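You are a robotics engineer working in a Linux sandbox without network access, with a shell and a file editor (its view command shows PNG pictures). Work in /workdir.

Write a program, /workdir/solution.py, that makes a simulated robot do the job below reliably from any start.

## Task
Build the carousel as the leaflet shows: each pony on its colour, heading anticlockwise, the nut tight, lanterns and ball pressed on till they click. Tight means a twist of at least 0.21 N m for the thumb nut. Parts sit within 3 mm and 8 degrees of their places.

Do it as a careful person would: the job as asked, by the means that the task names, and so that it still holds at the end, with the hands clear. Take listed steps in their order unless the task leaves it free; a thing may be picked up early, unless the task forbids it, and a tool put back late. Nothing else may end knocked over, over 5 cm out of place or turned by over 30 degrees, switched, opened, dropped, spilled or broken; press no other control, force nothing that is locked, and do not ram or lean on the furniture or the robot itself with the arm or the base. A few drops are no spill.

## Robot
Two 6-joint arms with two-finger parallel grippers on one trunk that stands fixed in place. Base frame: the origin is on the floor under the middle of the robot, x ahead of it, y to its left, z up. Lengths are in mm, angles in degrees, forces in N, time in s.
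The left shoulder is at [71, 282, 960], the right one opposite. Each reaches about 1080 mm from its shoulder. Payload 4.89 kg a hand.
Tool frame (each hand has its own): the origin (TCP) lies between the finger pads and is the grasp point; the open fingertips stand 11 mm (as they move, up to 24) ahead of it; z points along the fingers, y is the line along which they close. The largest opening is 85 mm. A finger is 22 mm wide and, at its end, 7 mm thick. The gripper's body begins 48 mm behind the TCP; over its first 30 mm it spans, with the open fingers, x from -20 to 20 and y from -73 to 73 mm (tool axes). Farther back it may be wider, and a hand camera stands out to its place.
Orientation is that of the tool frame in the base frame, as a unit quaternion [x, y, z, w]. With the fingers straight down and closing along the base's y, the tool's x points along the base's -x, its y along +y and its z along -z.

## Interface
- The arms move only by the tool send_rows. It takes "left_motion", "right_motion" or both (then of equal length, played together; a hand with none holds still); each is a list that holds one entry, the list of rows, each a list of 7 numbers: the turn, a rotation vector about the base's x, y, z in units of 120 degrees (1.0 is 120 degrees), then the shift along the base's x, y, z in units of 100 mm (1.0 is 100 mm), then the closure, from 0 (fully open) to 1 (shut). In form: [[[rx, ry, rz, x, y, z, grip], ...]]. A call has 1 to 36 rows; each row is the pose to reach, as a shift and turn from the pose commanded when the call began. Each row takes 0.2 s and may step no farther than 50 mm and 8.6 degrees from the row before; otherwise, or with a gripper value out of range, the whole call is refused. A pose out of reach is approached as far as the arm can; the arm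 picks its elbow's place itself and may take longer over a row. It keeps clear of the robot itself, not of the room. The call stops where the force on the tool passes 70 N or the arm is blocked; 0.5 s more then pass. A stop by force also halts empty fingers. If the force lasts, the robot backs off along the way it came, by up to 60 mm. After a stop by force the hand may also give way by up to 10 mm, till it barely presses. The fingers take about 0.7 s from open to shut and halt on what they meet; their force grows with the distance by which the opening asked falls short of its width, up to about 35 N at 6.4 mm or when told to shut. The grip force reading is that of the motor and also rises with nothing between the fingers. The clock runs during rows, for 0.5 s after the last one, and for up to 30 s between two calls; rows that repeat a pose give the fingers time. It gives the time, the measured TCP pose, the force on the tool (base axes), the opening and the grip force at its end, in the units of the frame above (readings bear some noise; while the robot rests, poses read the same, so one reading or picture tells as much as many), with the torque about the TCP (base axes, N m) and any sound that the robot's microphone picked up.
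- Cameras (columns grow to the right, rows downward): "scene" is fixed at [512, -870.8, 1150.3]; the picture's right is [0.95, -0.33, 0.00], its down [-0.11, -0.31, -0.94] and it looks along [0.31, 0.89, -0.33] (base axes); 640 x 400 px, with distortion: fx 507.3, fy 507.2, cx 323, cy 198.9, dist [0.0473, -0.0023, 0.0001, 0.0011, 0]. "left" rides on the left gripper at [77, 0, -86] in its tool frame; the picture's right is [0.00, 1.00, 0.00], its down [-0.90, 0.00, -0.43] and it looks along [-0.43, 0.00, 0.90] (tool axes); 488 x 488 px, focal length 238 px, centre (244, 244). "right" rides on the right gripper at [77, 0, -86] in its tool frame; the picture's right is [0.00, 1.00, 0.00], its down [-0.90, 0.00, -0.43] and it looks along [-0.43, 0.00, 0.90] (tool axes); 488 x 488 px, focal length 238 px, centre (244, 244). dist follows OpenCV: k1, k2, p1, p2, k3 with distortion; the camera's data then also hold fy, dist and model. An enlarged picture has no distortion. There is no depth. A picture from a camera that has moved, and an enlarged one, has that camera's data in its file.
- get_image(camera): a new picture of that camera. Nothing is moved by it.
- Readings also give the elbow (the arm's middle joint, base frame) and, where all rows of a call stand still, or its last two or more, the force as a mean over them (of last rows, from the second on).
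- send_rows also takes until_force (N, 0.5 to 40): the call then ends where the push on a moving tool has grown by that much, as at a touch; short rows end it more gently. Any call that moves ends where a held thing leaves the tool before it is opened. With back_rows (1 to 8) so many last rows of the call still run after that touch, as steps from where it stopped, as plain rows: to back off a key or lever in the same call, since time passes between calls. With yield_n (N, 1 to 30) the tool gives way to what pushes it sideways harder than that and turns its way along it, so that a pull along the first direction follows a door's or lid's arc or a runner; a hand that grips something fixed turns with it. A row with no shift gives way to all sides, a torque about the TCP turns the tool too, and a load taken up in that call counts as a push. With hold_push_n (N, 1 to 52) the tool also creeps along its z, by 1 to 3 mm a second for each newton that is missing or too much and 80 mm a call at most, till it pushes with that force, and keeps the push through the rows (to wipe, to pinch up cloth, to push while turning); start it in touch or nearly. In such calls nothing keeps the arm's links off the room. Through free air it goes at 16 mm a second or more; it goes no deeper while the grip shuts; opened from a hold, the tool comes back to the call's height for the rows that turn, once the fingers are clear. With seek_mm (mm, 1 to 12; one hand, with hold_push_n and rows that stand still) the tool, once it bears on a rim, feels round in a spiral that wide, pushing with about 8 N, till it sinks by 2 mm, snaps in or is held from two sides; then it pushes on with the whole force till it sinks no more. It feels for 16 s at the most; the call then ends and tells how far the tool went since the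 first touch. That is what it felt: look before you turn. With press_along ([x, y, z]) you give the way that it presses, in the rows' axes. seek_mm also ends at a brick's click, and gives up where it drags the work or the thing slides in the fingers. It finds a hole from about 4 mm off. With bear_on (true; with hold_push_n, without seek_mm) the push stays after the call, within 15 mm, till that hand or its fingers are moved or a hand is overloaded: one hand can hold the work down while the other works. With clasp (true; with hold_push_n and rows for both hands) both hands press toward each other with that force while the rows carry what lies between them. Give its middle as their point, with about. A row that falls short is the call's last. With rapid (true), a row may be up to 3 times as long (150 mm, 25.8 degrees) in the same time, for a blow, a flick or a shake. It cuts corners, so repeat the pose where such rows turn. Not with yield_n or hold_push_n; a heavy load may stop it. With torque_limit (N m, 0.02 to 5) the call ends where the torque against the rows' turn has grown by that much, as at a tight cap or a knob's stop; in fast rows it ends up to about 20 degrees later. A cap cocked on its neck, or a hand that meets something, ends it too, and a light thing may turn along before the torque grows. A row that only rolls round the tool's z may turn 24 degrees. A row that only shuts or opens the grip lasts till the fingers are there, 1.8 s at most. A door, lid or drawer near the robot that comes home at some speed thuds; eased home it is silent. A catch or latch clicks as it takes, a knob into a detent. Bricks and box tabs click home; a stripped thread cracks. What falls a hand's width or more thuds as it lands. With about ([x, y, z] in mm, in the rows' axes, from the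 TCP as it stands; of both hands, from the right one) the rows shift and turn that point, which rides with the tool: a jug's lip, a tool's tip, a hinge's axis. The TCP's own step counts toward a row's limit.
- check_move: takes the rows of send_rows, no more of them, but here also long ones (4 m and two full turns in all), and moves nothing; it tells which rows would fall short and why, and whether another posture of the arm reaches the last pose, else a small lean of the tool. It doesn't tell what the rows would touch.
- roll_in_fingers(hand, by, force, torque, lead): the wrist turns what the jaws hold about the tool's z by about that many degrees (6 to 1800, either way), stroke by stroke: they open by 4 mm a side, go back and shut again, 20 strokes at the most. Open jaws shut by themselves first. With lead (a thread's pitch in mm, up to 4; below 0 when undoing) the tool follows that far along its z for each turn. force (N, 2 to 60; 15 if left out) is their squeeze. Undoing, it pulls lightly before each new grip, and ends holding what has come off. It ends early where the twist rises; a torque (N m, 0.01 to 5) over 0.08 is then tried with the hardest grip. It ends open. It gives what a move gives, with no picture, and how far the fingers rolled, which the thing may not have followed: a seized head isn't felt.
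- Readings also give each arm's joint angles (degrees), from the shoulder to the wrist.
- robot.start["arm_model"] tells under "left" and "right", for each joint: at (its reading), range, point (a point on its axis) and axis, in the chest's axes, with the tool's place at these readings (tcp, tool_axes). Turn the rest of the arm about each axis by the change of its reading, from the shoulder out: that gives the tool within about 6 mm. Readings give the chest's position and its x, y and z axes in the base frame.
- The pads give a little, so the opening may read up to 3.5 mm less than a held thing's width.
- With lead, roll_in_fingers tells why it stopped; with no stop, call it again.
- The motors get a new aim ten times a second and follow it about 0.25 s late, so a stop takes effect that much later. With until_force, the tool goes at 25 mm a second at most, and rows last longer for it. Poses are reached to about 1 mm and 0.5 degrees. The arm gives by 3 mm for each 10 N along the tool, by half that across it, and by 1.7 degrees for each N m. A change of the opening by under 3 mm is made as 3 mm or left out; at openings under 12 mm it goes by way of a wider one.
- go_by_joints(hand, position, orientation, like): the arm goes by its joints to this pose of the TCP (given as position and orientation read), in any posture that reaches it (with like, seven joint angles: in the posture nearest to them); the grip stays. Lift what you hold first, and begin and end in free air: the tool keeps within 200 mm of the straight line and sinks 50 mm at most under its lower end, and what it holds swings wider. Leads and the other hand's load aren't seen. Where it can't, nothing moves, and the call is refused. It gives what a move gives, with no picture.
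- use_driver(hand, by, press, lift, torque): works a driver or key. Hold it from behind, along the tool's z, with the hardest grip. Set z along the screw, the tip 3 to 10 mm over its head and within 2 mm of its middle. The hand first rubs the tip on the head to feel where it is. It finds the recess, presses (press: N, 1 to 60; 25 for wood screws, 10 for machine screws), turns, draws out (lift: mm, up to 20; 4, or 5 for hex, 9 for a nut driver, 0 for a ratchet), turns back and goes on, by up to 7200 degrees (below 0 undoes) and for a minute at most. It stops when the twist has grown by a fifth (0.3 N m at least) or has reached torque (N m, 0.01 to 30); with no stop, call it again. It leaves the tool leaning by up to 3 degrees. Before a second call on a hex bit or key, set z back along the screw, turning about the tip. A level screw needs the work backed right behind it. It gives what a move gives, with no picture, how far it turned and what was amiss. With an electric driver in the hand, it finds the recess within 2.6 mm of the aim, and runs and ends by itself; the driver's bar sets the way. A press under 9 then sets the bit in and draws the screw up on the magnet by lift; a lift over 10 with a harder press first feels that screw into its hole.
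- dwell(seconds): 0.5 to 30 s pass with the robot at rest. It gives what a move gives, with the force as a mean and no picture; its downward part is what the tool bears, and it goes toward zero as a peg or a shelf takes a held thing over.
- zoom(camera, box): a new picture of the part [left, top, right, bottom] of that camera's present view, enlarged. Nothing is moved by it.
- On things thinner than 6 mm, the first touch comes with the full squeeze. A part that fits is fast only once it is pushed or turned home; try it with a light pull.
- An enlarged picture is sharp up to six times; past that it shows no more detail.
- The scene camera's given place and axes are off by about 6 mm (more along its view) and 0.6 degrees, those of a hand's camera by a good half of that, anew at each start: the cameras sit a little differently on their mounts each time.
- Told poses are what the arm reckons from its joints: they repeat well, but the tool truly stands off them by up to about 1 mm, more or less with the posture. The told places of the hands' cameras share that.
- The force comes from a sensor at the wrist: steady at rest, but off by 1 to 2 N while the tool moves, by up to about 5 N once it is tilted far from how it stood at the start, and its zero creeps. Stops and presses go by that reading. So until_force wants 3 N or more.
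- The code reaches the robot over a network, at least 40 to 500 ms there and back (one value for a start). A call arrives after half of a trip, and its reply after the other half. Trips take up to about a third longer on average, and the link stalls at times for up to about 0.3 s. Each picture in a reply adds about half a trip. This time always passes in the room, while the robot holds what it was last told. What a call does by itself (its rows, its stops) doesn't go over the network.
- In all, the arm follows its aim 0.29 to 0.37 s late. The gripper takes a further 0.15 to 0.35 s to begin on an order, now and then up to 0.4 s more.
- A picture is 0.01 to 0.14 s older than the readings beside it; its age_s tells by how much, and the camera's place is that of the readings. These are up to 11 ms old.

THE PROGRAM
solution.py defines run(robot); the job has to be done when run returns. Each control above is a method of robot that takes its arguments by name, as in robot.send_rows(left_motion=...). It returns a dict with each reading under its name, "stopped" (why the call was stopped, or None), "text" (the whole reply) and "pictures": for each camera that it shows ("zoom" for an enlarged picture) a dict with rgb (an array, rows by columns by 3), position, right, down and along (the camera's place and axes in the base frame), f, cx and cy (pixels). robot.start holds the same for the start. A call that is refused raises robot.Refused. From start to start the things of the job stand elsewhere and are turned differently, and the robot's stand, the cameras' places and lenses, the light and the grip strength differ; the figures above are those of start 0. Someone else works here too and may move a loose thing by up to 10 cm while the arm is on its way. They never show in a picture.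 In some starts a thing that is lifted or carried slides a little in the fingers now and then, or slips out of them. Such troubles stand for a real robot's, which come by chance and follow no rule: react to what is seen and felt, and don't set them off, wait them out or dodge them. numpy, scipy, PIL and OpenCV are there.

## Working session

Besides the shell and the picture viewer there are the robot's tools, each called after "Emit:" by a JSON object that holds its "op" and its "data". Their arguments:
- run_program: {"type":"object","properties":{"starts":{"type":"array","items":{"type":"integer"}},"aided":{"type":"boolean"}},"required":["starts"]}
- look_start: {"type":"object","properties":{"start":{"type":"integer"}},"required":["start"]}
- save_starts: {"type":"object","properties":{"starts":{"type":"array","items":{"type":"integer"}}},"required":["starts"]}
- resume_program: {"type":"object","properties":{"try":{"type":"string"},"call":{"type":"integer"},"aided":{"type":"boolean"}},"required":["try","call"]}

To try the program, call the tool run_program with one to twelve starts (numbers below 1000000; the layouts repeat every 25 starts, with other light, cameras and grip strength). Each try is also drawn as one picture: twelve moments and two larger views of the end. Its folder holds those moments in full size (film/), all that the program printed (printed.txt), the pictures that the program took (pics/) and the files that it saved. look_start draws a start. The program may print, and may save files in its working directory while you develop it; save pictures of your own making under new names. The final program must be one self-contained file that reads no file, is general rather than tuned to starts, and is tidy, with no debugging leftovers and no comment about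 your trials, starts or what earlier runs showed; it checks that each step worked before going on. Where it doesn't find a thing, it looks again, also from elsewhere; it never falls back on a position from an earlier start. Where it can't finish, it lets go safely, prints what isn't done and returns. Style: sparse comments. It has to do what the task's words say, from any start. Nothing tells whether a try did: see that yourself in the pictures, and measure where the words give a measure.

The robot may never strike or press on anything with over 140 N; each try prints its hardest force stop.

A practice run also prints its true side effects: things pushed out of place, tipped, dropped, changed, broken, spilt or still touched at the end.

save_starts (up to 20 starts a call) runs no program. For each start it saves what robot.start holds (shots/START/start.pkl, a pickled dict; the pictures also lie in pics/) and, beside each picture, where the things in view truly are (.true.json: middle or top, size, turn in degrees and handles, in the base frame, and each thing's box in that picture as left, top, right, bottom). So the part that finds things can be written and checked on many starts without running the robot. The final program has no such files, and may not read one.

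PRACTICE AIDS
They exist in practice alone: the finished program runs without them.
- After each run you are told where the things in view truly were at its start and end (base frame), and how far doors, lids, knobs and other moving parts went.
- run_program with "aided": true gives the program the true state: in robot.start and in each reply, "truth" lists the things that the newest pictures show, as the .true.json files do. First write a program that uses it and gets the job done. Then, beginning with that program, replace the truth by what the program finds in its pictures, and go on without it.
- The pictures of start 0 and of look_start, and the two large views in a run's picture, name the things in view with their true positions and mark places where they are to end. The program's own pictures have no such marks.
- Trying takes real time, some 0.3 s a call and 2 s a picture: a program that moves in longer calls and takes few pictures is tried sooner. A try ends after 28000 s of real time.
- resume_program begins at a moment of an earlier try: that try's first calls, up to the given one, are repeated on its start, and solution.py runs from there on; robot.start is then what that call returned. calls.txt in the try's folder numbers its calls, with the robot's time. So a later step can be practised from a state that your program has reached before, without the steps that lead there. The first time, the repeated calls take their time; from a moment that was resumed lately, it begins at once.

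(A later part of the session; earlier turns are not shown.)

```bash
cd /workdir && cat src/10_geometry.py src/20_parts.py
```

```text
"""Builds the table carousel: drums, lanterns, ponies, canopy, collar, thumb nut and ball.

Lengths are in mm, angles in degrees. Poses are 4x4 matrices in the base frame.
"""
import heapq
import itertools
from collections import namedtuple
from functools import cached_property

import cv2
import numpy as np
from scipy.optimize import least_squares
from scipy.spatial import ConvexHull
from scipy.spatial.transform import Rotation


# ---------------------------------------------------------------- geometry

X, Y, UP = np.eye(3)
DOWN = np.diag([-1.0, 1.0, -1.0])
norm = np.linalg.norm


def unit(v):
    v = np.asarray(v, float)
    return v / np.maximum(norm(v, axis=-1, keepdims=True), 1e-12)


def rotation(vector):
    vector = np.asarray(vector, float)
    return Rotation.from_rotvec(vector.reshape(-1, 3), degrees=True).as_matrix().reshape(*vector.shape, 3)


def rotvec(R):
    return Rotation.from_matrix(R.reshape(-1, 3, 3)).as_rotvec(degrees=True).reshape(R.shape[:-1])


def turn(axis, angle):
    return rotation(np.multiply.outer(angle, axis))


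def angle_between(a, b):
    return np.degrees(np.arctan2(norm(np.cross(a, b), axis=-1), np.sum(a * b, axis=-1)))


def swing(a, b):
    """The shortest turn that takes direction a to direction b."""
    return rotation(unit(np.cross(a, b) + 1e-9 * X) * angle_between(a, b)[..., None])


def heading(angle):
    a = np.radians(angle)
    return np.stack([np.cos(a), np.sin(a), 0 * a], -1)


def azimuth(v):
    return np.degrees(np.arctan2(v[..., 1], v[..., 0]))


def wrap(angle):
    return (angle + 180) % 360 - 180


def pose(R=np.eye(3), p=(0, 0, 0)):
    p = np.asarray(p, float)
    T = np.zeros(np.broadcast_shapes(R.shape[:-2], p.shape[:-1]) + (4, 4))
    T[..., :3, :3], T[..., :3, 3], T[..., 3, 3] = R, p, 1
    return T


def inverse(T):
    return np.linalg.inv(T)


def apply(T, points):
    return np.asarray(points, float) @ T[:3, :3].T + T[:3, 3]


def shifted(T, offset):
    return pose(T[..., :3, :3], T[..., :3, 3] + offset)


def turned(T, R, about):
    return pose(R, about - R @ about) @ T


def backed(T, distance):
    return shifted(T, -distance * T[..., :3, 2])


def ramp(value, zero, one):
    return np.clip((value - zero) / (one - zero), 0, 1)


def grid(*axes):
    return np.array(list(itertools.product(*axes)), float)


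def directions(count):
    k = np.arange(count) + 0.5
    z = 1 - 2 * k / count
    return heading(137.508 * k) * np.sqrt(1 - z * z)[:, None] + z[:, None] * UP


# ---------------------------------------------------------------- the robot's build

CAMERA = pose(np.array([[0, 1, 0], [-0.90252, 0, -0.43065], [-0.43065, 0, 0.90252]]).T, [77, 0, -86])
FOCAL, PIXELS = 237.6, 488
UPPER_ARM, FOREARM, SIDE_STEP, WRIST_LINK, HAND = 425.0, 392.0, 134.0, 100.0, 242.0
OPEN = 85.0


def arm_base(side):
    return np.array([60.0, 420.0 * side, 960.0])


def solve_arm(T, side):
    """For tool poses: the reach left over (below 0: not possible), the wrist's roll, and the arm's joints."""
    x, y, z, p = (T[..., :3, k] for k in range(4))
    wrist = p - HAND * z
    w = wrist - arm_base(side)
    radius = np.maximum(np.hypot(w[..., 0], w[..., 1]), SIDE_STEP)
    pan = azimuth(w) + side * np.degrees(np.arcsin(SIDE_STEP / radius))
    ahead, across = heading(pan), heading(pan + 90)
    pitch = np.arctan2(-np.sum(z * ahead, -1), -z[..., 2])
    link = ahead * np.cos(pitch)[..., None] - UP * np.sin(pitch)[..., None]
    outer = wrist - WRIST_LINK * link + side * SIDE_STEP * across
    a, b = np.sum((outer - arm_base(side)) * ahead, -1), outer[..., 2] - arm_base(side)[2]
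    span = np.hypot(a, b)
    bend = np.arccos(np.clip((span ** 2 - UPPER_ARM ** 2 - FOREARM ** 2) / (2 * UPPER_ARM * FOREARM), -1, 1))
    lift = np.arctan2(a, b) - np.arctan2(FOREARM * np.sin(bend), UPPER_ARM + FOREARM * np.cos(bend))
    elbow = arm_base(side) + UPPER_ARM * (ahead * np.sin(lift)[..., None] + UP * np.cos(lift)[..., None])
    roll = np.degrees(np.arctan2(-np.sum(y * link, -1), -np.sum(x * link, -1)))
    spare = np.minimum.reduce([812 - span, span - 270, 169 - abs(roll), 200 * (0.93 - abs(np.sum(z * across, -1))),
                               np.degrees(lift + bend - pitch) - 15])
    inner = wrist - WRIST_LINK * link
    return spare, roll, np.stack([wrist, inner, (inner + outer) / 2, outer, 0.75 * outer + 0.25 * elbow], -2)


def configuration(T, side):
    """A tool pose as its position, its lean from straight down and the wrist's roll."""
    z = T[..., :3, 2]
    lean = unit(z[..., :2]) * angle_between(z, -UP)[..., None]
    return np.concatenate([T[..., :3, 3], lean, solve_arm(T, side)[1][..., None]], -1)


def tool_pose(c, side):
    T = pose(rotation(c[..., 4, None] * X - c[..., 3, None] * Y) @ DOWN, c[..., :3])
    return T @ pose(turn(UP, solve_arm(T, side)[1] - c[..., 5]))


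def tip_reach(width):
    """How far the fingertips stand ahead of the TCP at this opening."""
    return np.sqrt(57.3 ** 2 - (width / 2 - 5.8) ** 2) - 33.2


def hand_spheres(width):
    """The gripper as spheres (x, y, z, radius) in the tool frame."""
    tip, half = tip_reach(width), width / 2
    edge = np.linspace(-11, 11, 7)
    pads = np.vstack([grid(edge, [half, half + 7], [tip], [0]),
                      grid([-11, 11], [half, half + 7], tip - np.array([4, 8, 13, 18, 24, 30, 36]), [0]),
                      grid([-5, 0, 5], [half + 3.5], tip - np.array([5, 11, 17, 23, 29, 35]), [3.5]),
                      grid([-4, 4], [half + 9.5], tip - np.array([10, 16, 22, 28, 34]), [4.5])])
    root, knuckle = np.array([half + 8, tip - 46]), np.array([half + 23, tip - 51])
    hinge = np.array([61, -64 - 0.28 * width])
    links = [root + t * (np.array([13, -84]) - root) for t in (0.2, 0.4, 0.6, 0.8)]
    links = [[x, *yz, 10] for yz in links for x in (-11, 0, 11)]
    links += [[x, *yz, 9.5] for yz in (root, (root + knuckle) / 2, knuckle) for x in (-6, 6)]
    links += [[x, *(knuckle + t * (hinge - knuckle)), 9] for t in (0.25, 0.5, 0.75, 1) for x in (-4, 4)]
    side = np.vstack([pads, links, grid([-8, 8], [12], [-60, -72], [13]), grid([-6, 6], [27, 42], [-82], [15]),
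                      grid([-24, 24], [18], [-95], [15]), grid([-48], [8], [-86, -98, -110], [13]),
                      grid([72, 86], [9], [-88, -102], [13]), grid([45, 58], [6], [-106], [11]),
                      grid([-22, 0, 22], [26], [-114], [12])])
    middle = [[0, 0, -122, 40], [0, 0, -145, 41], [0, 0, -170, 42], [0, 0, -200, 46]]
    return np.vstack([side, side * [1, -1, 1, 1], middle])


def hand_boxes(width):
    """Boxes (low corner, high corner) of the gripper that stand in its own camera's view."""
    tip, half = tip_reach(width), width / 2
    one = np.array([[[-11.3, half + 0.3, tip - 38], [11.3, half + 7.5, tip + 0.4]],
                    [[-9, half + 6, tip - 45], [9, half + 14, tip - 5]],
                    [[-15, half, tip - 60], [15, half + 33, tip - 37]],
                    [[-20, min(half, 22), -75], [20, 70, tip - 52]],
                    [[-20, 0, -90], [20, 40, -47]]])
    return np.vstack([one, np.sort(one * [1, -1, 1], axis=1)])
# ---------------------------------------------------------------- solids

def lathe(*profile, sides=32):
    ring = heading(np.arange(sides) * 360 / sides)
    return np.vstack([r * ring + z * UP for r, z in profile])


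def globe(radius, height, stretch=1.0):
    angles = np.radians(np.linspace(0, 180, 11))
    return lathe(*zip(radius * np.sin(angles), height - stretch * radius * np.cos(angles)), sides=20)


def slab(outline, thickness):
    return np.array([[x, y, z] for x, z in outline for y in (-thickness / 2, thickness / 2)])


def block(low, high):
    return grid(*zip(low, high))


class Piece:
    """A convex lump of one colour. Trust tells how closely its edges match the real thing's."""

    def __init__(self, colour, points, trust=1.0, face=False):
        self.colour, self.points, self.trust, self.face = colour, points, trust, face
        faces = np.unique(ConvexHull(points).equations[:, :3].round(4), axis=0)
        self.normals = unit(np.vstack([faces, directions(40)]))
        self.offsets = (points @ self.normals.T).max(0)
        self.centre = (points.min(0) + points.max(0)) / 2
        self.radius = norm(points - self.centre, axis=1).max()

    def distance(self, points):
        return (points @ self.normals.T - self.offsets).max(-1)

    def entry(self, origin, rays):
        slope = rays @ self.normals.T
        t = (self.offsets - self.normals @ origin) / np.where(slope == 0, 1e-12, slope)
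        first, last = np.where(slope < 0, t, 0).max(1), np.where(slope < 0, np.inf, t).min(1)
        return np.where(first < last, first, np.inf)


class Thing:
    """Pieces that move together, alone or riding on a carrier."""

    def __init__(self, name, pieces):
        self.name, self.pieces = name, pieces
        self.points = np.vstack([piece.points for piece in pieces])
        self.centre = (self.points.min(0) + self.points.max(0)) / 2
        self.radius = norm(self.points - self.centre, axis=1).max()
        self.carrier, self.local = None, None

    @property
    def pose(self):
        return self.local if self.carrier is None else self.carrier.pose @ self.local

    @property
    def middle(self):
        return apply(self.pose, self.centre)

    def put(self, local, carrier=None):
        self.local, self.carrier = local, carrier
        return self

    def gaps(self, centres, radii, beyond):
        """The room between spheres and this thing; it is not worked out where it exceeds `beyond`."""
        T = self.pose
        gaps = np.full(len(centres), float(beyond))
        near = np.flatnonzero(norm(centres - self.middle, axis=1) - radii < self.radius + beyond)
        local = (centres[near] - T[:3, 3]) @ T[:3, :3]
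        for piece in self.pieces if len(near) else []:
            close = norm(local - piece.centre, axis=1) - radii[near] < piece.radius + beyond
            index = near[close]
            gaps[index] = np.minimum(gaps[index], piece.distance(local[close]) - radii[index])
        return gaps


def cast(origin, rays, things):
    """How far each ray goes, and the piece that it ends on."""
    depth, struck = np.full(len(rays), np.inf), np.full(len(rays), None)

    def passing(centre, radius, aims):
        return centre @ centre - np.maximum(aims @ centre, 0) ** 2 < radius ** 2

    for thing in things:
        T = thing.pose
        near = np.flatnonzero(passing(thing.middle - origin, thing.radius, rays))
        start, aims = (origin - T[:3, 3]) @ T[:3, :3], rays[near] @ T[:3, :3]
        for piece in thing.pieces if len(near) else []:
            close = passing(piece.centre - start, piece.radius, aims)
            t, index = piece.entry(start, aims[close]), near[close]
            first = t < depth[index]
            depth[index[first]], struck[index[first]] = t[first], piece
    return depth, struck


# ---------------------------------------------------------------- the kit, as the leaflet shows it

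DRUMS = ['teal', 'white', 'purple', 'orange']
SPOTS = {'green': 0, 'orange': 60, 'purple': 120, 'pink': 180, 'blue': 240, 'yellow': 300}
STUDS = range(30, 360, 60)
SPOT_RING, STUD_RING = 66.0, 91.0
DECK_HEIGHT, BOARD_HEIGHT, ROD_LENGTH, STUD_HEIGHT, TENON_HEIGHT = 26.0, 11.0, 194.0, 9.0, 10.0


def around(angle, radius):
    return pose(turn(UP, angle), radius * heading(angle))


def end_face(colour, radius, bore, height, facing):
    """A flat end with its hole. Its rim shows even against its own colour, by the shading."""
    return [Piece(colour, lathe((radius, height), (radius, height + 0.03 * facing)), face=True),
            Piece('hole', lathe((bore, height), (bore, height + 0.06 * facing), sides=20), 1.5)]


def postures(*tilts):
    """A round part's orientations with its axis at these angles from upright."""
    return np.vstack([turn(UP, np.arange(0, 360, 15.0 if tilt % 180 else 360)) @ turn(Y, tilt) for tilt in tilts])


class Part(Thing):
    """A loose part. It is known by the colour of its first piece, and gripped `width` wide in the heights `band`."""

    def __init__(self, name, pieces, width, band, rests, leans=(), lies=None, reversible=False, keyed=False):
        super().__init__(name, pieces)
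        self.width, self.band, self.rests, self.leans, self.lies = width, band, rests, leans, lies
        self.reversible, self.keyed = reversible, keyed
        self.height, self.rise = self.points[:, 2].max(), 14 + TENON_HEIGHT * keyed


def ring(name, colour, width, height):
    pieces = [Piece(colour, lathe((width / 2, 0), (width / 2, height)), 0.5),
              *end_face(colour, width / 2, 4.4, height, 1), *end_face(colour, width / 2, 4.4, 0, -1)]
    return Part(name, pieces, width, (0, height), postures(0, 90), postures(25, 45), reversible=True)


def lantern():
    pieces = [Piece('yellow', globe(7.8, 25.2, 1.14), 0.5), Piece('white', lathe((8, 0), (8, 17), (5.2, 19))),
              *end_face('white', 8, 4.3, 0, -1)]
    return Part('lantern', pieces, 16, (0, 26), postures(0, 90), postures(55, 73, 107, 125), lies=90)


def pony(colour):
    outlines = [[(-20.6, 57.5), (-14.6, 61.2), (6.4, 61), (16.9, 53.5), (12.4, 44.5), (-19.1, 44.5)],
                [(5.4, 60.5), (10.4, 72), (17.9, 77), (20.4, 71.5), (16.9, 53.5)],
                [(17.9, 77), (27.4, 62.5), (25.9, 60), (18.4, 62.8), (14.4, 69.5)],
                [(20.4, 42), (18.4, 32), (13.4, 32.5), (10.4, 46.5), (16.4, 52.5)],
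                [(-10.6, 44.5), (-16.6, 30.5), (-21.6, 30.8), (-19.6, 51.5)],
                [(-27.6, 48.5), (-24.6, 48), (-19.6, 55.5), (-22.6, 59)]]
    pieces = [Piece(colour, slab(outline, 11.3), 0.6) for outline in outlines]
    pieces += [Piece('white', block([-9.6, -6.8, 51.5], [3.9, 6.8, 61.7]), 0.3),
               Piece('gold', block([-11.2, -7.1, 0], [11.2, 7.1, 15.8])),
               Piece('gold', lathe((4.4, 16), (4.4, 94), sides=16), 0.5), Piece('gold', globe(6.2, 98, 0.97), 0.5)]
    yaws = turn(UP, np.arange(0, 360, 15.0))
    rests = np.vstack([yaws, yaws @ turn(X, 90), yaws @ turn(X, -90)])
    return Part(colour + ' pony', pieces, 12, (96, 100), rests, keyed=True)


def canopy():
    pieces = [Piece('red', lathe((16.5, 20), (16.5, 46))), *end_face('red', 16.5, 4.3, 46, 1)]
    for k in range(12):
        edges = heading(30.0 * k + np.array([0, 15, 30]))
        for profile in [(101, 0), (101, 8.8), (51, 15.7), (51, 0)], [(51, 0), (51, 15.7), (16, 28), (16, 0)]:
            points = np.vstack([r * edges + z * UP for r, z in profile])
            pieces.append(Piece('red' if k % 2 else 'white', points, 0.5))
    return Part('canopy', pieces, 33, (30, 46), turn(UP, np.arange(0, 60, 10.0)))


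def nut():
    pieces = [Piece('gold', lathe((14.8, 3), (14.8, 14)), 0.5), Piece('gold', lathe((8, 0), (8, 3)), 0.5),
              *end_face('gold', 14.8, 4.3, 14, 1), *end_face('gold', 8, 4.3, 0, -1)]
    return Part('nut', pieces, 30, (3, 14), postures(0, 90, 180), postures(20, 40, 145), lies=90)


def ball():
    pieces = [Piece('red', globe(11, 17.8, 1.06), 0.7), Piece('red', lathe((7.5, 0), (7.5, 10))),
              *end_face('red', 7.5, 4.3, 0, -1)]
    return Part('ball', pieces, 22, (15, 21), postures(0, 77, 180), postures(45, 105, 130), lies=77)


def deck():
    pieces = [Piece(colour, apply(around(angle, SPOT_RING), lathe((17.7, 0), (17.7, 0.2))))
              for colour, angle in SPOTS.items()]
    pieces += [Piece('gold', apply(around(angle, SPOT_RING), block([-2.9, -6.8, 0], [2.9, 6.8, TENON_HEIGHT])), 0.3)
               for angle in SPOTS.values()]
    stud = lathe((3.9, 0), (3.9, STUD_HEIGHT - 1.1), (2.9, STUD_HEIGHT), sides=16)
    pieces += [Piece('gold', apply(around(angle, STUD_RING), stud)) for angle in STUDS]
    pieces += [Piece('cream', lathe((101.4, -7), (101.4, 0), sides=48), 0.1),
               Piece('red', lathe((105, -DECK_HEIGHT), (105, -8), (103, -7), sides=48), 0.1),
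               Piece('steel', lathe((4, 0), (4, ROD_LENGTH), sides=12), 0)]
    return Thing('deck', pieces)


def gripper(width):
    return Thing('gripper', [Piece('black', block(*box), 0) for box in hand_boxes(width)])


def hand_body():
    boxes = [([-15, -60, -50], [15, 60, 24]), ([-62, -72, -130], [100, 72, -48])]
    return Thing('hand', [Piece('black', lathe((46, -130), (60, -200), (60, -300), sides=12), 0),
                          *(Piece('black', block(*box), 0) for box in boxes)])
```

```bash
cd /workdir && cat src/30_vision.py
```

```text
# ---------------------------------------------------------------- seeing

# hue, its spread, least and most saturation
PALETTE = {'red': (357, 10, 0.45, 2), 'orange': (20, 7, 0.55, 2), 'gold': (41, 14, 0.53, 2), 'yellow': (47, 8, 0.52, 2),
           'green': (138, 18, 0.37, 2), 'teal': (175, 16, 0.4, 2), 'blue': (215, 8, 0.4, 2),
           'purple': (272, 24, 0.27, 2), 'pink': (328, 12, 0.38, 2), 'wood': (36, 10, 0.22, 0.5),
           'white': (0, 180, -1, 0.085), 'paper': (0, 180, -1, 0.13), 'cream': (0, 180, -1, 0.2)}
LOOKALIKES = [{'gold', 'yellow'}, {'white', 'cream'}, {'white', 'paper'}, {'white', ''}]
CREAM = np.array([1.05, 1.02, 0.93])


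def hsv(rgb):
    return cv2.cvtColor(rgb.reshape(1, -1, 3), cv2.COLOR_RGB2HSV).reshape(rgb.shape)


def likeness(colours, name, slack=0.0):
    """From 0 to 1: how well HSV values match a named colour."""
    hue, spread, least, most = np.add(PALETTE[name], [0, 30 * slack, -0.6 * slack, slack])
    h, s, v = np.moveaxis(colours, -1, 0)
    lit = ramp(v, 0.03, 0.08) if least > 0 else ramp(v, 0.16, 0.3)
    return (ramp(abs(wrap(h - hue)), spread + 4, spread - 2) * ramp(s, least - 0.05, least + 0.05)
            * ramp(s, most + 0.04, most - 0.04) * lit)


def colours_of(pieces):
    return np.array([piece.colour if piece else '' for piece in pieces], str)


class Lens:
    """What has been learnt of a hand's camera: how it sits on its mount, and its colour cast."""

    def __init__(self):
        self.offset, self.balance = np.eye(4), np.ones(3)


class View:
    def __init__(self, picture, lens, width, *blockers):
        axes = np.array([picture['right'], picture['down'], picture['along']]).T
        self.told = pose(Rotation.from_matrix(axes).as_matrix(), picture['position'])
        self.rgb = cv2.GaussianBlur(picture['rgb'].astype(np.float32) / 255, (0, 0), 0.7)
        self.focal, self.middle = picture['f'], np.array([picture['cx'], picture['cy']]) - 0.5
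        self.lens, self.hands = lens, [gripper(width).put(self.told @ inverse(CAMERA)), *blockers]

    @property
    def pose(self):
        return self.told @ self.lens.offset

    @property
    def eye(self):
        return self.pose[:3, 3]

    def local(self, points):
        C = self.pose
        return (points - C[:3, 3]) @ C[:3, :3]

    def project(self, points):
        p = self.local(points)
        return self.middle + self.focal * p[..., :2] / np.maximum(p[..., 2:], 1e-3)

    def rays(self, pixels):
        p = (pixels - self.middle) / self.focal
        return unit(np.concatenate([p, np.ones_like(p[..., :1])], -1) @ self.pose[:3, :3].T)

    def on_level(self, pixels, height):
        rays = self.rays(pixels)
        return self.eye + rays * ((height - self.eye[2]) / np.minimum(rays[..., 2], -1e-3))[..., None]

    def holds(self, pixels, margin=1):
        return np.all((pixels >= margin) & (pixels <= len(self.rgb) - 1 - margin), -1)

    def sample(self, pixels):
        at = pixels.astype(np.float32).reshape(len(pixels), -1, 2)
        rgb = cv2.remap(self.rgb, at[..., 0], at[..., 1], cv2.INTER_LINEAR, borderMode=cv2.BORDER_REPLICATE)
        return (rgb.reshape(*pixels.shape[:-1], 3) * self.lens.balance).astype(np.float32)

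    @cached_property
    def colours(self):
        return hsv((self.rgb * self.lens.balance).astype(np.float32))

    def blobs(self, colour, others=(), region=True):
        """Middles and areas, in pixels, of the patches of a colour that the other things do not account for."""
        mask = ((likeness(self.colours, colour) > 0.5) & region).astype(np.uint8)
        for thing in others:
            for piece in thing.pieces:
                if piece.colour in (colour, 'paper') or {colour, piece.colour} in LOOKALIKES:
                    points = apply(thing.pose, piece.points)
                    if self.local(points)[:, 2].min() > 10:
                        hull = cv2.convexHull(self.project(points).astype(np.int32))
                        cv2.fillConvexPoly(mask, hull, 0)
                        cv2.polylines(mask, [hull], True, 0, 5)
        _, _, stats, middles = cv2.connectedComponentsWithStats(cv2.morphologyEx(mask, cv2.MORPH_OPEN, np.ones((3, 3))))
        return middles[1:], stats[1:, cv2.CC_STAT_AREA]


class Outline:
    """Points along the edges that a thing shows in a view, and where the picture has them."""

    def __init__(self, view, thing, others):
        self.view, T = view, thing.pose
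        spacing = np.clip(thing.radius / 18, 1, 2.5)
        points, normals, pieces = [np.zeros((0, 3))], [np.zeros((0, 2))], []
        for piece in thing.pieces:
            corners = apply(T, piece.points)
            depths = view.local(corners)[:, 2]
            if piece.trust and depths.min() > 10:
                pixels = view.project(corners)
                a = cv2.convexHull(pixels.astype(np.float32), returnPoints=False)[:, 0]
                b = np.roll(a, -1)
                lengths = norm(pixels[b] - pixels[a], axis=1)
                ends = np.cumsum(lengths)
                along = np.arange(0, ends[-1], spacing * view.focal / depths.mean())
                k = np.searchsorted(ends, along, 'right')
                points.append(corners[b[k]] + (corners[a[k]] - corners[b[k]]) * ((ends[k] - along) / lengths[k])[:, None])
                normals.append(unit(pixels[b[k]] - pixels[a[k]])[:, ::-1] * [1, -1])
                pieces += [piece] * len(k)
        points, normals, pieces = np.vstack(points), np.vstack(normals), np.array(pieces, object)
        pixels, scale = view.project(points), view.focal / view.local(points)[:, 2]
        colours, far = colours_of(pieces), norm(points - view.eye, axis=1)
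        trust, face = spacing * np.array([piece.trust for piece in pieces]), np.array([p.face for p in pieces], bool)
        step = 0.4 * scale[:, None] * normals
        rays = view.rays(np.vstack([pixels - step, pixels + step]))
        own, blocking = cast(view.eye, rays, [thing]), cast(view.eye, rays, [*view.hands, *others])
        (inside, outside), (_, depth) = np.split(own[1], 2), np.split(own[0], 2)
        behind = np.split(colours_of(np.where(own[0] < blocking[0], own[1], blocking[1])), 2)[1]
        shown = (inside == pieces) & (depth > far - 3) & (face | (colours_of(outside) != colours))
        keep = shown & view.holds(pixels, 3) & (np.minimum(*np.split(blocking[0], 2)) > far - 3)
        keep &= face | (behind != colours)
        self.whole, self.trust = trust[shown].sum(), trust[keep]
        self.faint = np.array([a == b or {a, b} in LOOKALIKES for a, b in zip(colours[keep], behind[keep])], bool)
        self.local = apply(inverse(T), points[keep])
        self.pixels, self.normals, self.scale, self.colours = pixels[keep], normals[keep], scale[keep], colours[keep]

    def search(self, reach):
        """Looks along each normal, `reach` mm either way, for the edge of the right colour."""
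        self.found, self.strength = self.pixels, np.zeros(len(self.pixels))
        if not len(self.pixels):
            return self
        steps = np.arange(-17, 18)
        stride = np.maximum(reach * self.scale / 12, 0.5)[:, None] * self.normals
        line = self.pixels[:, None] + stride[:, None] * steps[:, None]
        aside = self.normals[:, None, ::-1] * [1, -1] * np.maximum(0.25 * self.scale, 0.7)[:, None, None]
        rgb = sum(self.view.sample(line + k * aside) for k in (-1, 0, 1)) / 3
        colours, tone = hsv(rgb), np.sqrt(rgb)
        slope = norm(tone[:, 6:-4] - tone[:, 4:-6], axis=2)
        rise = norm(tone[:, 8:-2] - tone[:, 2:-8], axis=2)
        fits = np.zeros_like(slope)
        for name in set(self.colours):
            rows = self.colours == name
            if name == 'hole':
                value = colours[rows, :, 2] + 0.02
                fits[rows] = ramp(value[:, 8:-2] / value[:, 2:-8], 1.1, 1.7)
            else:
                like, about = likeness(colours[rows], name), likeness(colours[rows], name, 0.12)
                within, beyond = (about[:, 2:-8] + about[:, :-10]) / 2, (like[:, 8:-2] + like[:, 10:]) / 2
                fits[rows] = (0.05 + 0.95 * within) * (1 - 0.75 * beyond * ~self.faint[rows, None])
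        peak = np.pad((slope[:, 1:-1] >= slope[:, 2:]) & (slope[:, 1:-1] > slope[:, :-2]), ((0, 0), (1, 1)))
        merit = peak * fits * ramp(rise, 0.015, 0.09) * self.view.holds(line[:, 5:-5], 2)
        rows = np.arange(len(merit))
        best = np.argmax(merit * np.sqrt(slope) * np.exp(-(steps[5:-5] / 11) ** 2), 1).clip(1, 23)
        a, b, c = (slope[rows, best + k] for k in (-1, 0, 1))
        exact = best - 12 + np.clip(0.5 * (a - c) / np.minimum(a - 2 * b + c, -1e-6), -0.5, 0.5)
        self.found, self.strength = self.pixels + exact[:, None] * stride, merit[rows, best]
        return self

    def misses(self, T):
        """How far, in mm, the edges found lie outside those of the thing at pose T."""
        return np.sum((self.found - self.view.project(apply(T, self.local))) * self.normals, 1) / self.scale

    def slopes(self, T, pivot):
        points = apply(T, self.local)
        p = self.view.local(points)
        pull = np.column_stack([self.normals, -np.sum(self.normals * p[:, :2], 1) / p[:, 2]]) @ self.view.pose[:3, :3].T
        return np.hstack([pull, np.radians(np.cross(points - pivot, pull))])

    def agreement(self, T):
        return self.strength * np.exp(-(self.misses(T) / (0.6 + 1 / self.scale)) ** 2)


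def fit(views, thing, others, spread, reaches, frame=np.eye(3), floor=None, least=0.0):
    """Moves a thing till its edges lie on those in the views. Returns the share of them that agree.

    `spread` is how far it may be off, in three shifts and three turns along the axes of `frame`;
    `floor` is the height at which it rests, and how sure that is; `least` is the share of it that should show.
    """
    guess, T, axes = thing.pose, thing.pose, np.kron(np.eye(2), frame)
    stiffness = axes @ np.diag(np.asarray(spread, float) ** -2) @ axes.T
    for reach in reaches:
        outlines = [Outline(view, thing.put(T), others).search(reach) for view in views]
        for _ in range(4):
            pivot = apply(T, thing.centre)
            H = stiffness.copy()
            g = stiffness @ np.r_[apply(guess, thing.centre) - pivot, rotvec(guess[:3, :3] @ T[:3, :3].T)]
            for outline in outlines:
                J, miss = outline.slopes(T, pivot), outline.misses(T)
                noise = np.hypot(0.2 * reach, 0.3 / outline.scale)
                weight = 0.2 * outline.strength * outline.trust / noise ** 2 / (1 + (miss / (2.5 * noise)) ** 2) ** 2
                H, g = H + J.T @ (J * weight[:, None]), g + J.T @ (miss * weight)
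            if floor:
                H[2, 2] += floor[1] ** -2
                g[2] += (floor[0] - apply(T, thing.points)[:, 2].min()) / floor[1] ** 2
            step = np.linalg.solve(H, g)
            T = shifted(turned(T, rotation(step[3:]), pivot), step[:3])
    thing.put(T)
    shown = max(sum(outline.trust.sum() for outline in outlines), least * outlines[0].whole)
    agreed = sum(outline.agreement(T) @ outline.trust for outline in outlines)
    return agreed / (shown + 10)


def guesses(view, thing, others, near, within, orientations, count):
    """Poses at about the height of `near`, and `within` mm of it, in which the thing best covers its colours."""
    far = norm(near - view.eye)
    aim = swing(view.pose[:3, 2], unit(near - view.eye)) @ view.pose[:3, :3]
    cell = thing.radius / 16
    half = 18 + int(within / cell)
    steps = np.arange(-half, half + 1) * cell / far
    rays = unit(np.dstack([*np.meshgrid(steps, steps), np.ones((len(steps),) * 2)]) @ aim.T)
    pixels = view.project(view.eye + rays)
    colours = hsv(view.sample(pixels))
    depth, struck = cast(view.eye, rays.reshape(-1, 3), [*view.hands, *others])
    known = colours_of(struck).reshape(rays.shape[:2])
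    clear = view.holds(pixels) & (depth.reshape(known.shape) > far - 0.5 * thing.radius)
    names = sorted({piece.colour for piece in thing.pieces} & set(PALETTE))
    evidence = []
    for name in names:
        alike = np.isin(known, [name, *(other for pair in LOOKALIKES if name in pair for other in pair)])
        signs = np.minimum(2 * likeness(colours, name) - 1, np.where(alike, 0.15, 1))
        evidence.append(np.where(clear, signs, -0.1).astype(np.float32))
    results = []
    for R in orientations:
        labels = np.zeros((37, 37), np.uint8)
        for piece in sorted(thing.pieces, key=lambda piece: R[2] @ piece.centre):
            if piece.colour in names:
                p = (piece.points - thing.centre) @ (R.T @ aim) + far * UP
                corners = (18 + p[:, :2] / p[:, 2:] * far / cell) * 16
                cv2.fillConvexPoly(labels, cv2.convexHull(corners.astype(np.int32)), names.index(piece.colour) + 1, shift=4)
        score = sum(cv2.matchTemplate(layer, (labels == k + 1).astype(np.float32), cv2.TM_CCORR)
                    for k, layer in enumerate(evidence))
        _, best, _, (column, row) = cv2.minMaxLoc(score)
        if best > 0.1 * np.count_nonzero(labels):
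            results.append((best, R, rays[row + 18, column + 18]))
    chosen = []
    for _, R, ray in sorted(results, key=lambda result: -result[0]):
        if len(chosen) < count and all(norm(rotvec(R @ T[:3, :3].T)) > 28 for T in chosen):
            chosen.append(pose(R, view.eye + far * ray - R @ thing.centre))
    return chosen


def spot_deck(view, deck):
    """Finds the bare deck by its ring of coloured spots. Returns how well the best place fits."""
    marks = {colour: SPOT_RING * heading(angle) for colour, angle in SPOTS.items()}
    probes = np.array([mark + 13 * heading(np.arange(0, 360, 45.0)) for mark in marks.values()])
    between = np.vstack([radius * heading(np.array(STUDS, float)) for radius in (35, SPOT_RING)])
    found = {}
    for colour in SPOTS:
        middles, areas = view.blobs(colour)
        found[colour] = view.on_level(middles[np.argsort(-areas)[:8]], view.eye[2] - 1) - view.eye
    best = 0
    for one, two in itertools.combinations(SPOTS, 2):
        for a, b in itertools.product(found[one], found[two]):
            drop = norm(marks[two] - marks[one]) / max(norm(b - a), 1e-6)
            if 100 < drop < 700:
                R = turn(UP, azimuth(b - a) - azimuth(marks[two] - marks[one]))
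                T = pose(R, view.eye + drop * a - R @ marks[one])
                colours = hsv(view.sample(view.project(apply(T, probes))))
                score = np.mean([likeness(row, colour).mean() for row, colour in zip(colours, SPOTS)])
                score *= np.mean(hsv(view.sample(view.project(apply(T, between))))[:, 1] < 0.35)
                if score > best:
                    best = score
                    deck.put(T)
    return best


def balance_colours(views, deck):
    """Takes out a camera's colour cast, by the deck's cream top."""
    lens = views[0].lens
    between = apply(deck.pose, np.vstack([radius * heading(np.array(STUDS, float)) for radius in (35, 50, 65, 78)]))
    rgb = np.vstack([view.sample(view.project(between)) for view in views])
    lens.balance = lens.balance * CREAM / np.median(rgb / rgb.mean(1, keepdims=True), 0)


def calibrate(views, deck, marks, level=None):
    """Finds how a camera sits on its mount from where it saw the deck's marks in several views.

    Returns the deck's pose and the largest miss in mm.
    """
    lens, guess = views[0].lens, deck.pose

    def misses(v):
        lens.offset = pose(rotation(v[3:6]), v[:3])
        T = pose(turn(UP, v[9]) @ guess[:3, :3], guess[:3, 3] + v[6:9])
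        return T, np.array([view.local(apply(T, SPOT_RING * heading(np.array([*SPOTS.values()], float)))) - seen
                            for view, seen in zip(views, marks)])

    def cost(v):
        T, miss = misses(v)
        height = 0 if level is None else (T[2, 3] - level) / 0.05
        return np.r_[(miss / [1, 1, 2.5]).ravel(), v[:3] / 4, v[3:6] / 0.4, height]

    T, miss = misses(least_squares(cost, np.zeros(10)).x)
    return T, abs(miss[..., :2]).max()
```

```bash
cd /workdir && cat src/40_world.py src/50_arm.py
```

```text
# ---------------------------------------------------------------- the bench and what is known to be on it

SEEN = 0.3


class Bench:
    """The board's frame has its origin on its top, where the deck belongs; x points to the leaflet."""

    def __init__(self):
        self.deck = deck()
        self.board = Thing('board', [Piece('wood', block([-170, -430, -BOARD_HEIGHT], [130, 430, 0]))])
        self.ground = Thing('ground', [Piece('table', block([-240, -625, -60], [400, 565, -BOARD_HEIGHT]), 0),
                                       Piece('wood', block([-170, -430, -60], [130, 430, 0]), 0)])
        pegs = [Piece('wood', lathe((3.5, 0), (3.5, 7), sides=8) + [x, y, 0], 0)
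                for x in (-125, -60) for y in (200, 280, 360)]
        tenons = [Piece('wood', block([x - 3.5, y - 7, 0], [x + 3.5, y + 7, TENON_HEIGHT]), 0)
                  for x in (20, 85) for y in (195, 290, 385)]
        self.rack = Thing('rack', pegs + tenons)
        blue = [[172, 380, -11], [172, 430, -11], [190, 478, -11], [400, 460, -11], [400, 290, -11], [250, 290, -11],
                [182, 375, 35], [182, 430, 35], [225, 350, 100], [225, 420, 100], [320, 330, 110], [320, 430, 110]]
        pink = [[195, -230, -11], [195, -290, -11], [250, -470, -11], [400, -470, -11], [400, -280, -11],
                [195, -235, 25], [245, -330, 75], [260, -420, 75], [340, -310, 80], [340, -420, 80]]
        self.cloths = Thing('cloths', [Piece('blue', np.array(blue, float), 0), Piece('pink', np.array(pink, float), 0)])
        screen = [[x, y, z] for x, y in [(-325, -620), (-580, -555), (-800, -650), (-325, -900)] for z in (-700, 225)]
        self.furniture = Thing('furniture', [Piece('grey', np.array(screen, float), 0),
                                             Piece('grey', block([-30, -1100, -700], [500, -650, 700]), 0)])
        self.leaflet = Thing('leaflet', [Piece('paper', slab([(0, -11), (4, -11), (150, 258), (146, 260)], 415))])
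        for thing in self.ground, self.rack, self.cloths, self.furniture:
            thing.put(np.eye(4), self.board)
        self.drums = [ring(colour + ' drum', colour, 36, 28) for colour in DRUMS]
        self.lanterns = [lantern() for _ in STUDS]
        self.ponies = [pony(colour) for colour in SPOTS]
        self.canopy, self.collar, self.nut, self.ball = canopy(), ring('collar', 'blue', 26, 10), nut(), ball()
        self.parts = [self.canopy, *self.ponies, *self.drums, self.collar, self.nut, self.ball, *self.lanterns]

    def things(self, *without):
        every = [self.ground, self.rack, self.cloths, self.furniture, self.leaflet, self.deck, *self.parts]
        return [thing for thing in every if thing.local is not None and thing not in without]

    def loose(self):
        return [part for part in self.parts if part.carrier is None]

    def carousel(self):
        """The deck with all that is on it, as one thing."""
        pieces = [Piece(piece.colour, apply(part.local, piece.points), piece.trust, piece.face)
                  for part in self.parts if part.carrier is self.deck for piece in part.pieces]
        return Thing('carousel', self.deck.pieces + pieces).put(self.deck.pose)

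    def scenery(self):
        return [thing for thing in self.things(self.deck) if thing.carrier is not self.deck]

    def lay_out(self):
        self.board.put(shifted(self.deck.pose, -DECK_HEIGHT * UP))
        self.leaflet.put(self.board.pose @ pose(p=[165, 0, 0]))

    def fit_fixtures(self, views):
        others = [self.cloths, self.deck]
        fit(views, self.board, others, [40, 40, 1e-3, 1e-3, 1e-3, 8], [50, 30, 15, 8, 4, 2])
        self.leaflet.put(self.board.pose @ pose(p=[178, 0, 0]))
        if fit(views, self.leaflet, others, [20, 30, 1e-3, 1e-3, 1e-3, 4], [45, 30, 15, 8, 4]) < 0.1:
            self.leaflet.put(self.board.pose @ pose(p=[150, 0, 0]))

    def table_in(self, view):
        """Marks the pixels of a view that look down on the table."""
        steps = np.arange(2, len(view.rgb), 4.0)
        points = view.on_level(np.dstack(np.meshgrid(steps, steps)), self.board.pose[2, 3] - BOARD_HEIGHT)
        x, y, _ = np.moveaxis(apply(inverse(self.board.pose), points), -1, 0)
        return np.kron((x > -228) & (x < 330) & (y > -615) & (y < 555), np.ones((4, 4), bool))

    def free_spots(self, part):
        """Points on the board with room for a part and the fingers, the handiest first."""
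        spots = apply(self.board.pose, grid(range(-140, 60, 20), range(-400, 401, 20), [0]))
        gaps = [thing.gaps(spots + 12 * UP, np.zeros(len(spots)), 200) for thing in self.things(part, self.ground)]
        gaps = np.min(gaps, 0) - norm(part.points[:, :2], axis=1).max()
        cost = np.max([norm(spots - arm_base(side), axis=1) for side in (1, -1)], 0) - 4 * np.minimum(gaps, 70)
        chosen = []
        for spot in spots[gaps > 22][np.argsort(cost[gaps > 22])]:
            if all(norm(spot - other) > 90 for other in chosen):
                chosen.append(spot)
        return chosen[:4]

    def unrest(self, part):
        """How far a part is from lying on the table, the board or the deck."""
        points = apply(part.pose, part.points)
        return abs(min(thing.gaps(points, np.zeros(len(points)), 20).min() for thing in (self.ground, self.deck)))

    def leaning(self, part):
        x, y, _ = apply(inverse(self.board.pose) @ part.pose, part.points).T
        over = (x > -170) & (x < 130) & (abs(y) < 430)
        return over.any() and not over.all()

    def sighting(self, views, part, near, within):
        """The score and pose of the likeliest way in which a loose part lies near a place in the first view."""
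        view, others, before, best = views[0], self.things(part), part.local, (0, None)
        for orientations, count, tilt in (part.rests, 3, 1.5), (part.leans, 2, 10):
            for T in guesses(view, part, others, near, within, orientations, count):
                ray = apply(T, part.centre) - view.eye
                for level in self.board.pose[2, 3] + np.array([-BOARD_HEIGHT, 0, DECK_HEIGHT]):
                    part.put(shifted(T, ray * (level - apply(T, part.points)[:, 2].min()) / min(ray[2], -1)))
                    if self.unrest(part) < 9:
                        spread = [6, 6, 6, tilt, tilt, 12]
                        score = fit(views, part, others, spread, [4, 2.5, 1.5, 1.2], floor=(level, 0.7), least=0.7)
                        score *= ramp(self.unrest(part), 8, 3) * (0.9 if part.pose[2, 2] < -0.8 else 1)
                        score *= 1 if orientations is part.rests else 0.95 if self.leaning(part) else 0.75
                        best = max(best, (score, part.pose), key=lambda sighting: sighting[0])
        part.put(before)
        return best

    def scan(self, views, parts):
        """Searches whole views for loose parts; those not found lose their place."""
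        tables = [self.table_in(view) for view in views]
        for part in parts:
            part.put(None)
        for _, group in itertools.groupby(parts, lambda part: part.name):
            group, found = list(group), []
            part, colour = group[0], group[0].pieces[0].colour
            patch = np.vstack([piece.points for piece in part.pieces if piece.colour == colour])
            height = self.board.pose[2, 3] + min(patch[:, 2].mean(), part.radius) - 5
            clues = []
            for view, table in zip(views, tables):
                for pixel, area in zip(*view.blobs(colour, self.things(), table)):
                    near = view.on_level(pixel, height)
                    size = np.sqrt(area) * view.local(near)[2] / view.focal / norm(np.ptp(patch, axis=0))
                    if 0.15 < size < 1:
                        clues.append((norm(near - view.eye), view, near))
            for _, view, near in sorted(clues, key=lambda clue: clue[0]):
                if all(score < 0.5 or norm(apply(T, part.centre) - near) > part.radius for score, T in found):
                    also = [other for other in views if other is not view and other.holds(other.project(near))]
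                    also.sort(key=lambda other: norm(near - other.eye))
                    found.append(self.sighting([view, *also[:1]], part, near, part.radius))
            for score, T in sorted(found, key=lambda sighting: -sighting[0]):
                taken = [other.middle for other in parts if other.local is not None]
                if group and score > SEEN and all(norm(apply(T, part.centre) - at) > 15 for at in taken):
                    group.pop(0).put(T)
# ---------------------------------------------------------------- an arm

class Trouble(Exception):
    """A step did not work out."""


def straight(start, end, step):
    """Poses on the straight way to `end`, at most `step` mm apart."""
    shift, spin = end[:3, 3] - start[:3, 3], rotvec(end[:3, :3] @ start[:3, :3].T)
    count = int(max(norm(shift) / step, norm(spin) / 6)) + 1
    t = np.arange(1, count + 1)[:, None] / count
    return pose(rotation(t * spin) @ start[:3, :3], start[:3, 3] + t * shift)


class Arm:
    def __init__(self, robot, name, side):
        self.robot, self.name, self.side = robot, name, side
        self.lens, self.body, self.partner = Lens(), hand_body(), None
        self.opening, self.held, self.clicked = OPEN, None, False
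        self.read(robot.start)

    def read(self, reply):
        R = Rotation.from_quat(reply[self.name + '_orientation']).as_matrix()
        self.pose, self.width = pose(R, reply[self.name + '_position']), reply[self.name + '_width']
        self.force = np.array(reply[self.name + '_contact_force'])
        self.torque = np.array(reply[self.name + '_wrist_torque'])
        self.clicked |= 'click' in reply.get('text', '')
        self.body.put(self.pose)

    def play(self, poses, **options):
        """Goes through tool poses, one to a row. Returns why it was stopped, if it was."""
        base = self.pose
        for first in range(0, len(poses), 20):
            batch = np.array(poses[first:first + 20])
            rows = np.column_stack([rotvec(batch[:, :3, :3] @ base[:3, :3].T) / 120, (batch[:, :3, 3] - base[:3, 3]) / 100,
                                    np.full(len(batch), 1 - self.opening / OPEN)])
            reply = self.robot.send_rows(**{self.name + '_motion': [rows.tolist()]}, **options)
            self.read(reply)
            if reply['stopped']:
                return reply['stopped']
            base = batch[-1]
        return None

    def follow(self, poses):
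        stopped = self.play([*poses, poses[-1], poses[-1]])
        if stopped:
            self.play([self.pose] * 2)
            raise Trouble(stopped)

    def move(self, target, step=12):
        self.follow(straight(self.pose, target, step))

    def settle(self, target):
        self.move(target)
        if norm(self.pose[:3, 3] - target[:3, 3]) > 1.2:
            self.move(target)

    def feel(self, target, force=4, step=5):
        """Goes toward a pose till the tool meets something. Tells whether it did."""
        return bool(self.play([*straight(self.pose, target, step), target], until_force=force))

    def press(self, force, seek=None):
        """Pushes straight down with a force; with `seek`, feels that far round for a hole first."""
        self.play([self.pose] * 2, hold_push_n=force, press_along=[0, 0, -1], **({'seek_mm': seek} if seek else {}))

    def grip(self, opening):
        if opening != self.opening:
            self.opening = opening
            self.play([self.pose] * 4)

    def view(self, picture):
        return View(picture, self.lens, self.width, hand_body().put(self.partner.pose))

    def zoom(self, left, top, size):
        box = [int(left), int(top), int(left + size), int(top + size)]
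        return self.robot.zoom(camera=self.name, box=box)['pictures']['zoom']

    def look(self, point, field):
        """An enlarged view, `field` mm wide, around a point."""
        p = apply(inverse(self.pose @ CAMERA @ self.lens.offset), point)
        scale = FOCAL / max(p[2], 30)
        size = int(np.clip(field * scale, PIXELS / 6 + 1, PIXELS))
        return self.view(self.zoom(*np.clip(PIXELS / 2 + scale * p[:2] - size / 2, 0, PIXELS - size), size))

    def look_around(self):
        """The camera's whole view at twice its resolution."""
        half = PIXELS // 2
        tiles = [[self.zoom(left, top, half) for left in (0, half)] for top in (0, half)]
        return self.view({**tiles[0][0], 'rgb': np.vstack([np.hstack([tile['rgb'] for tile in row]) for row in tiles])})
```

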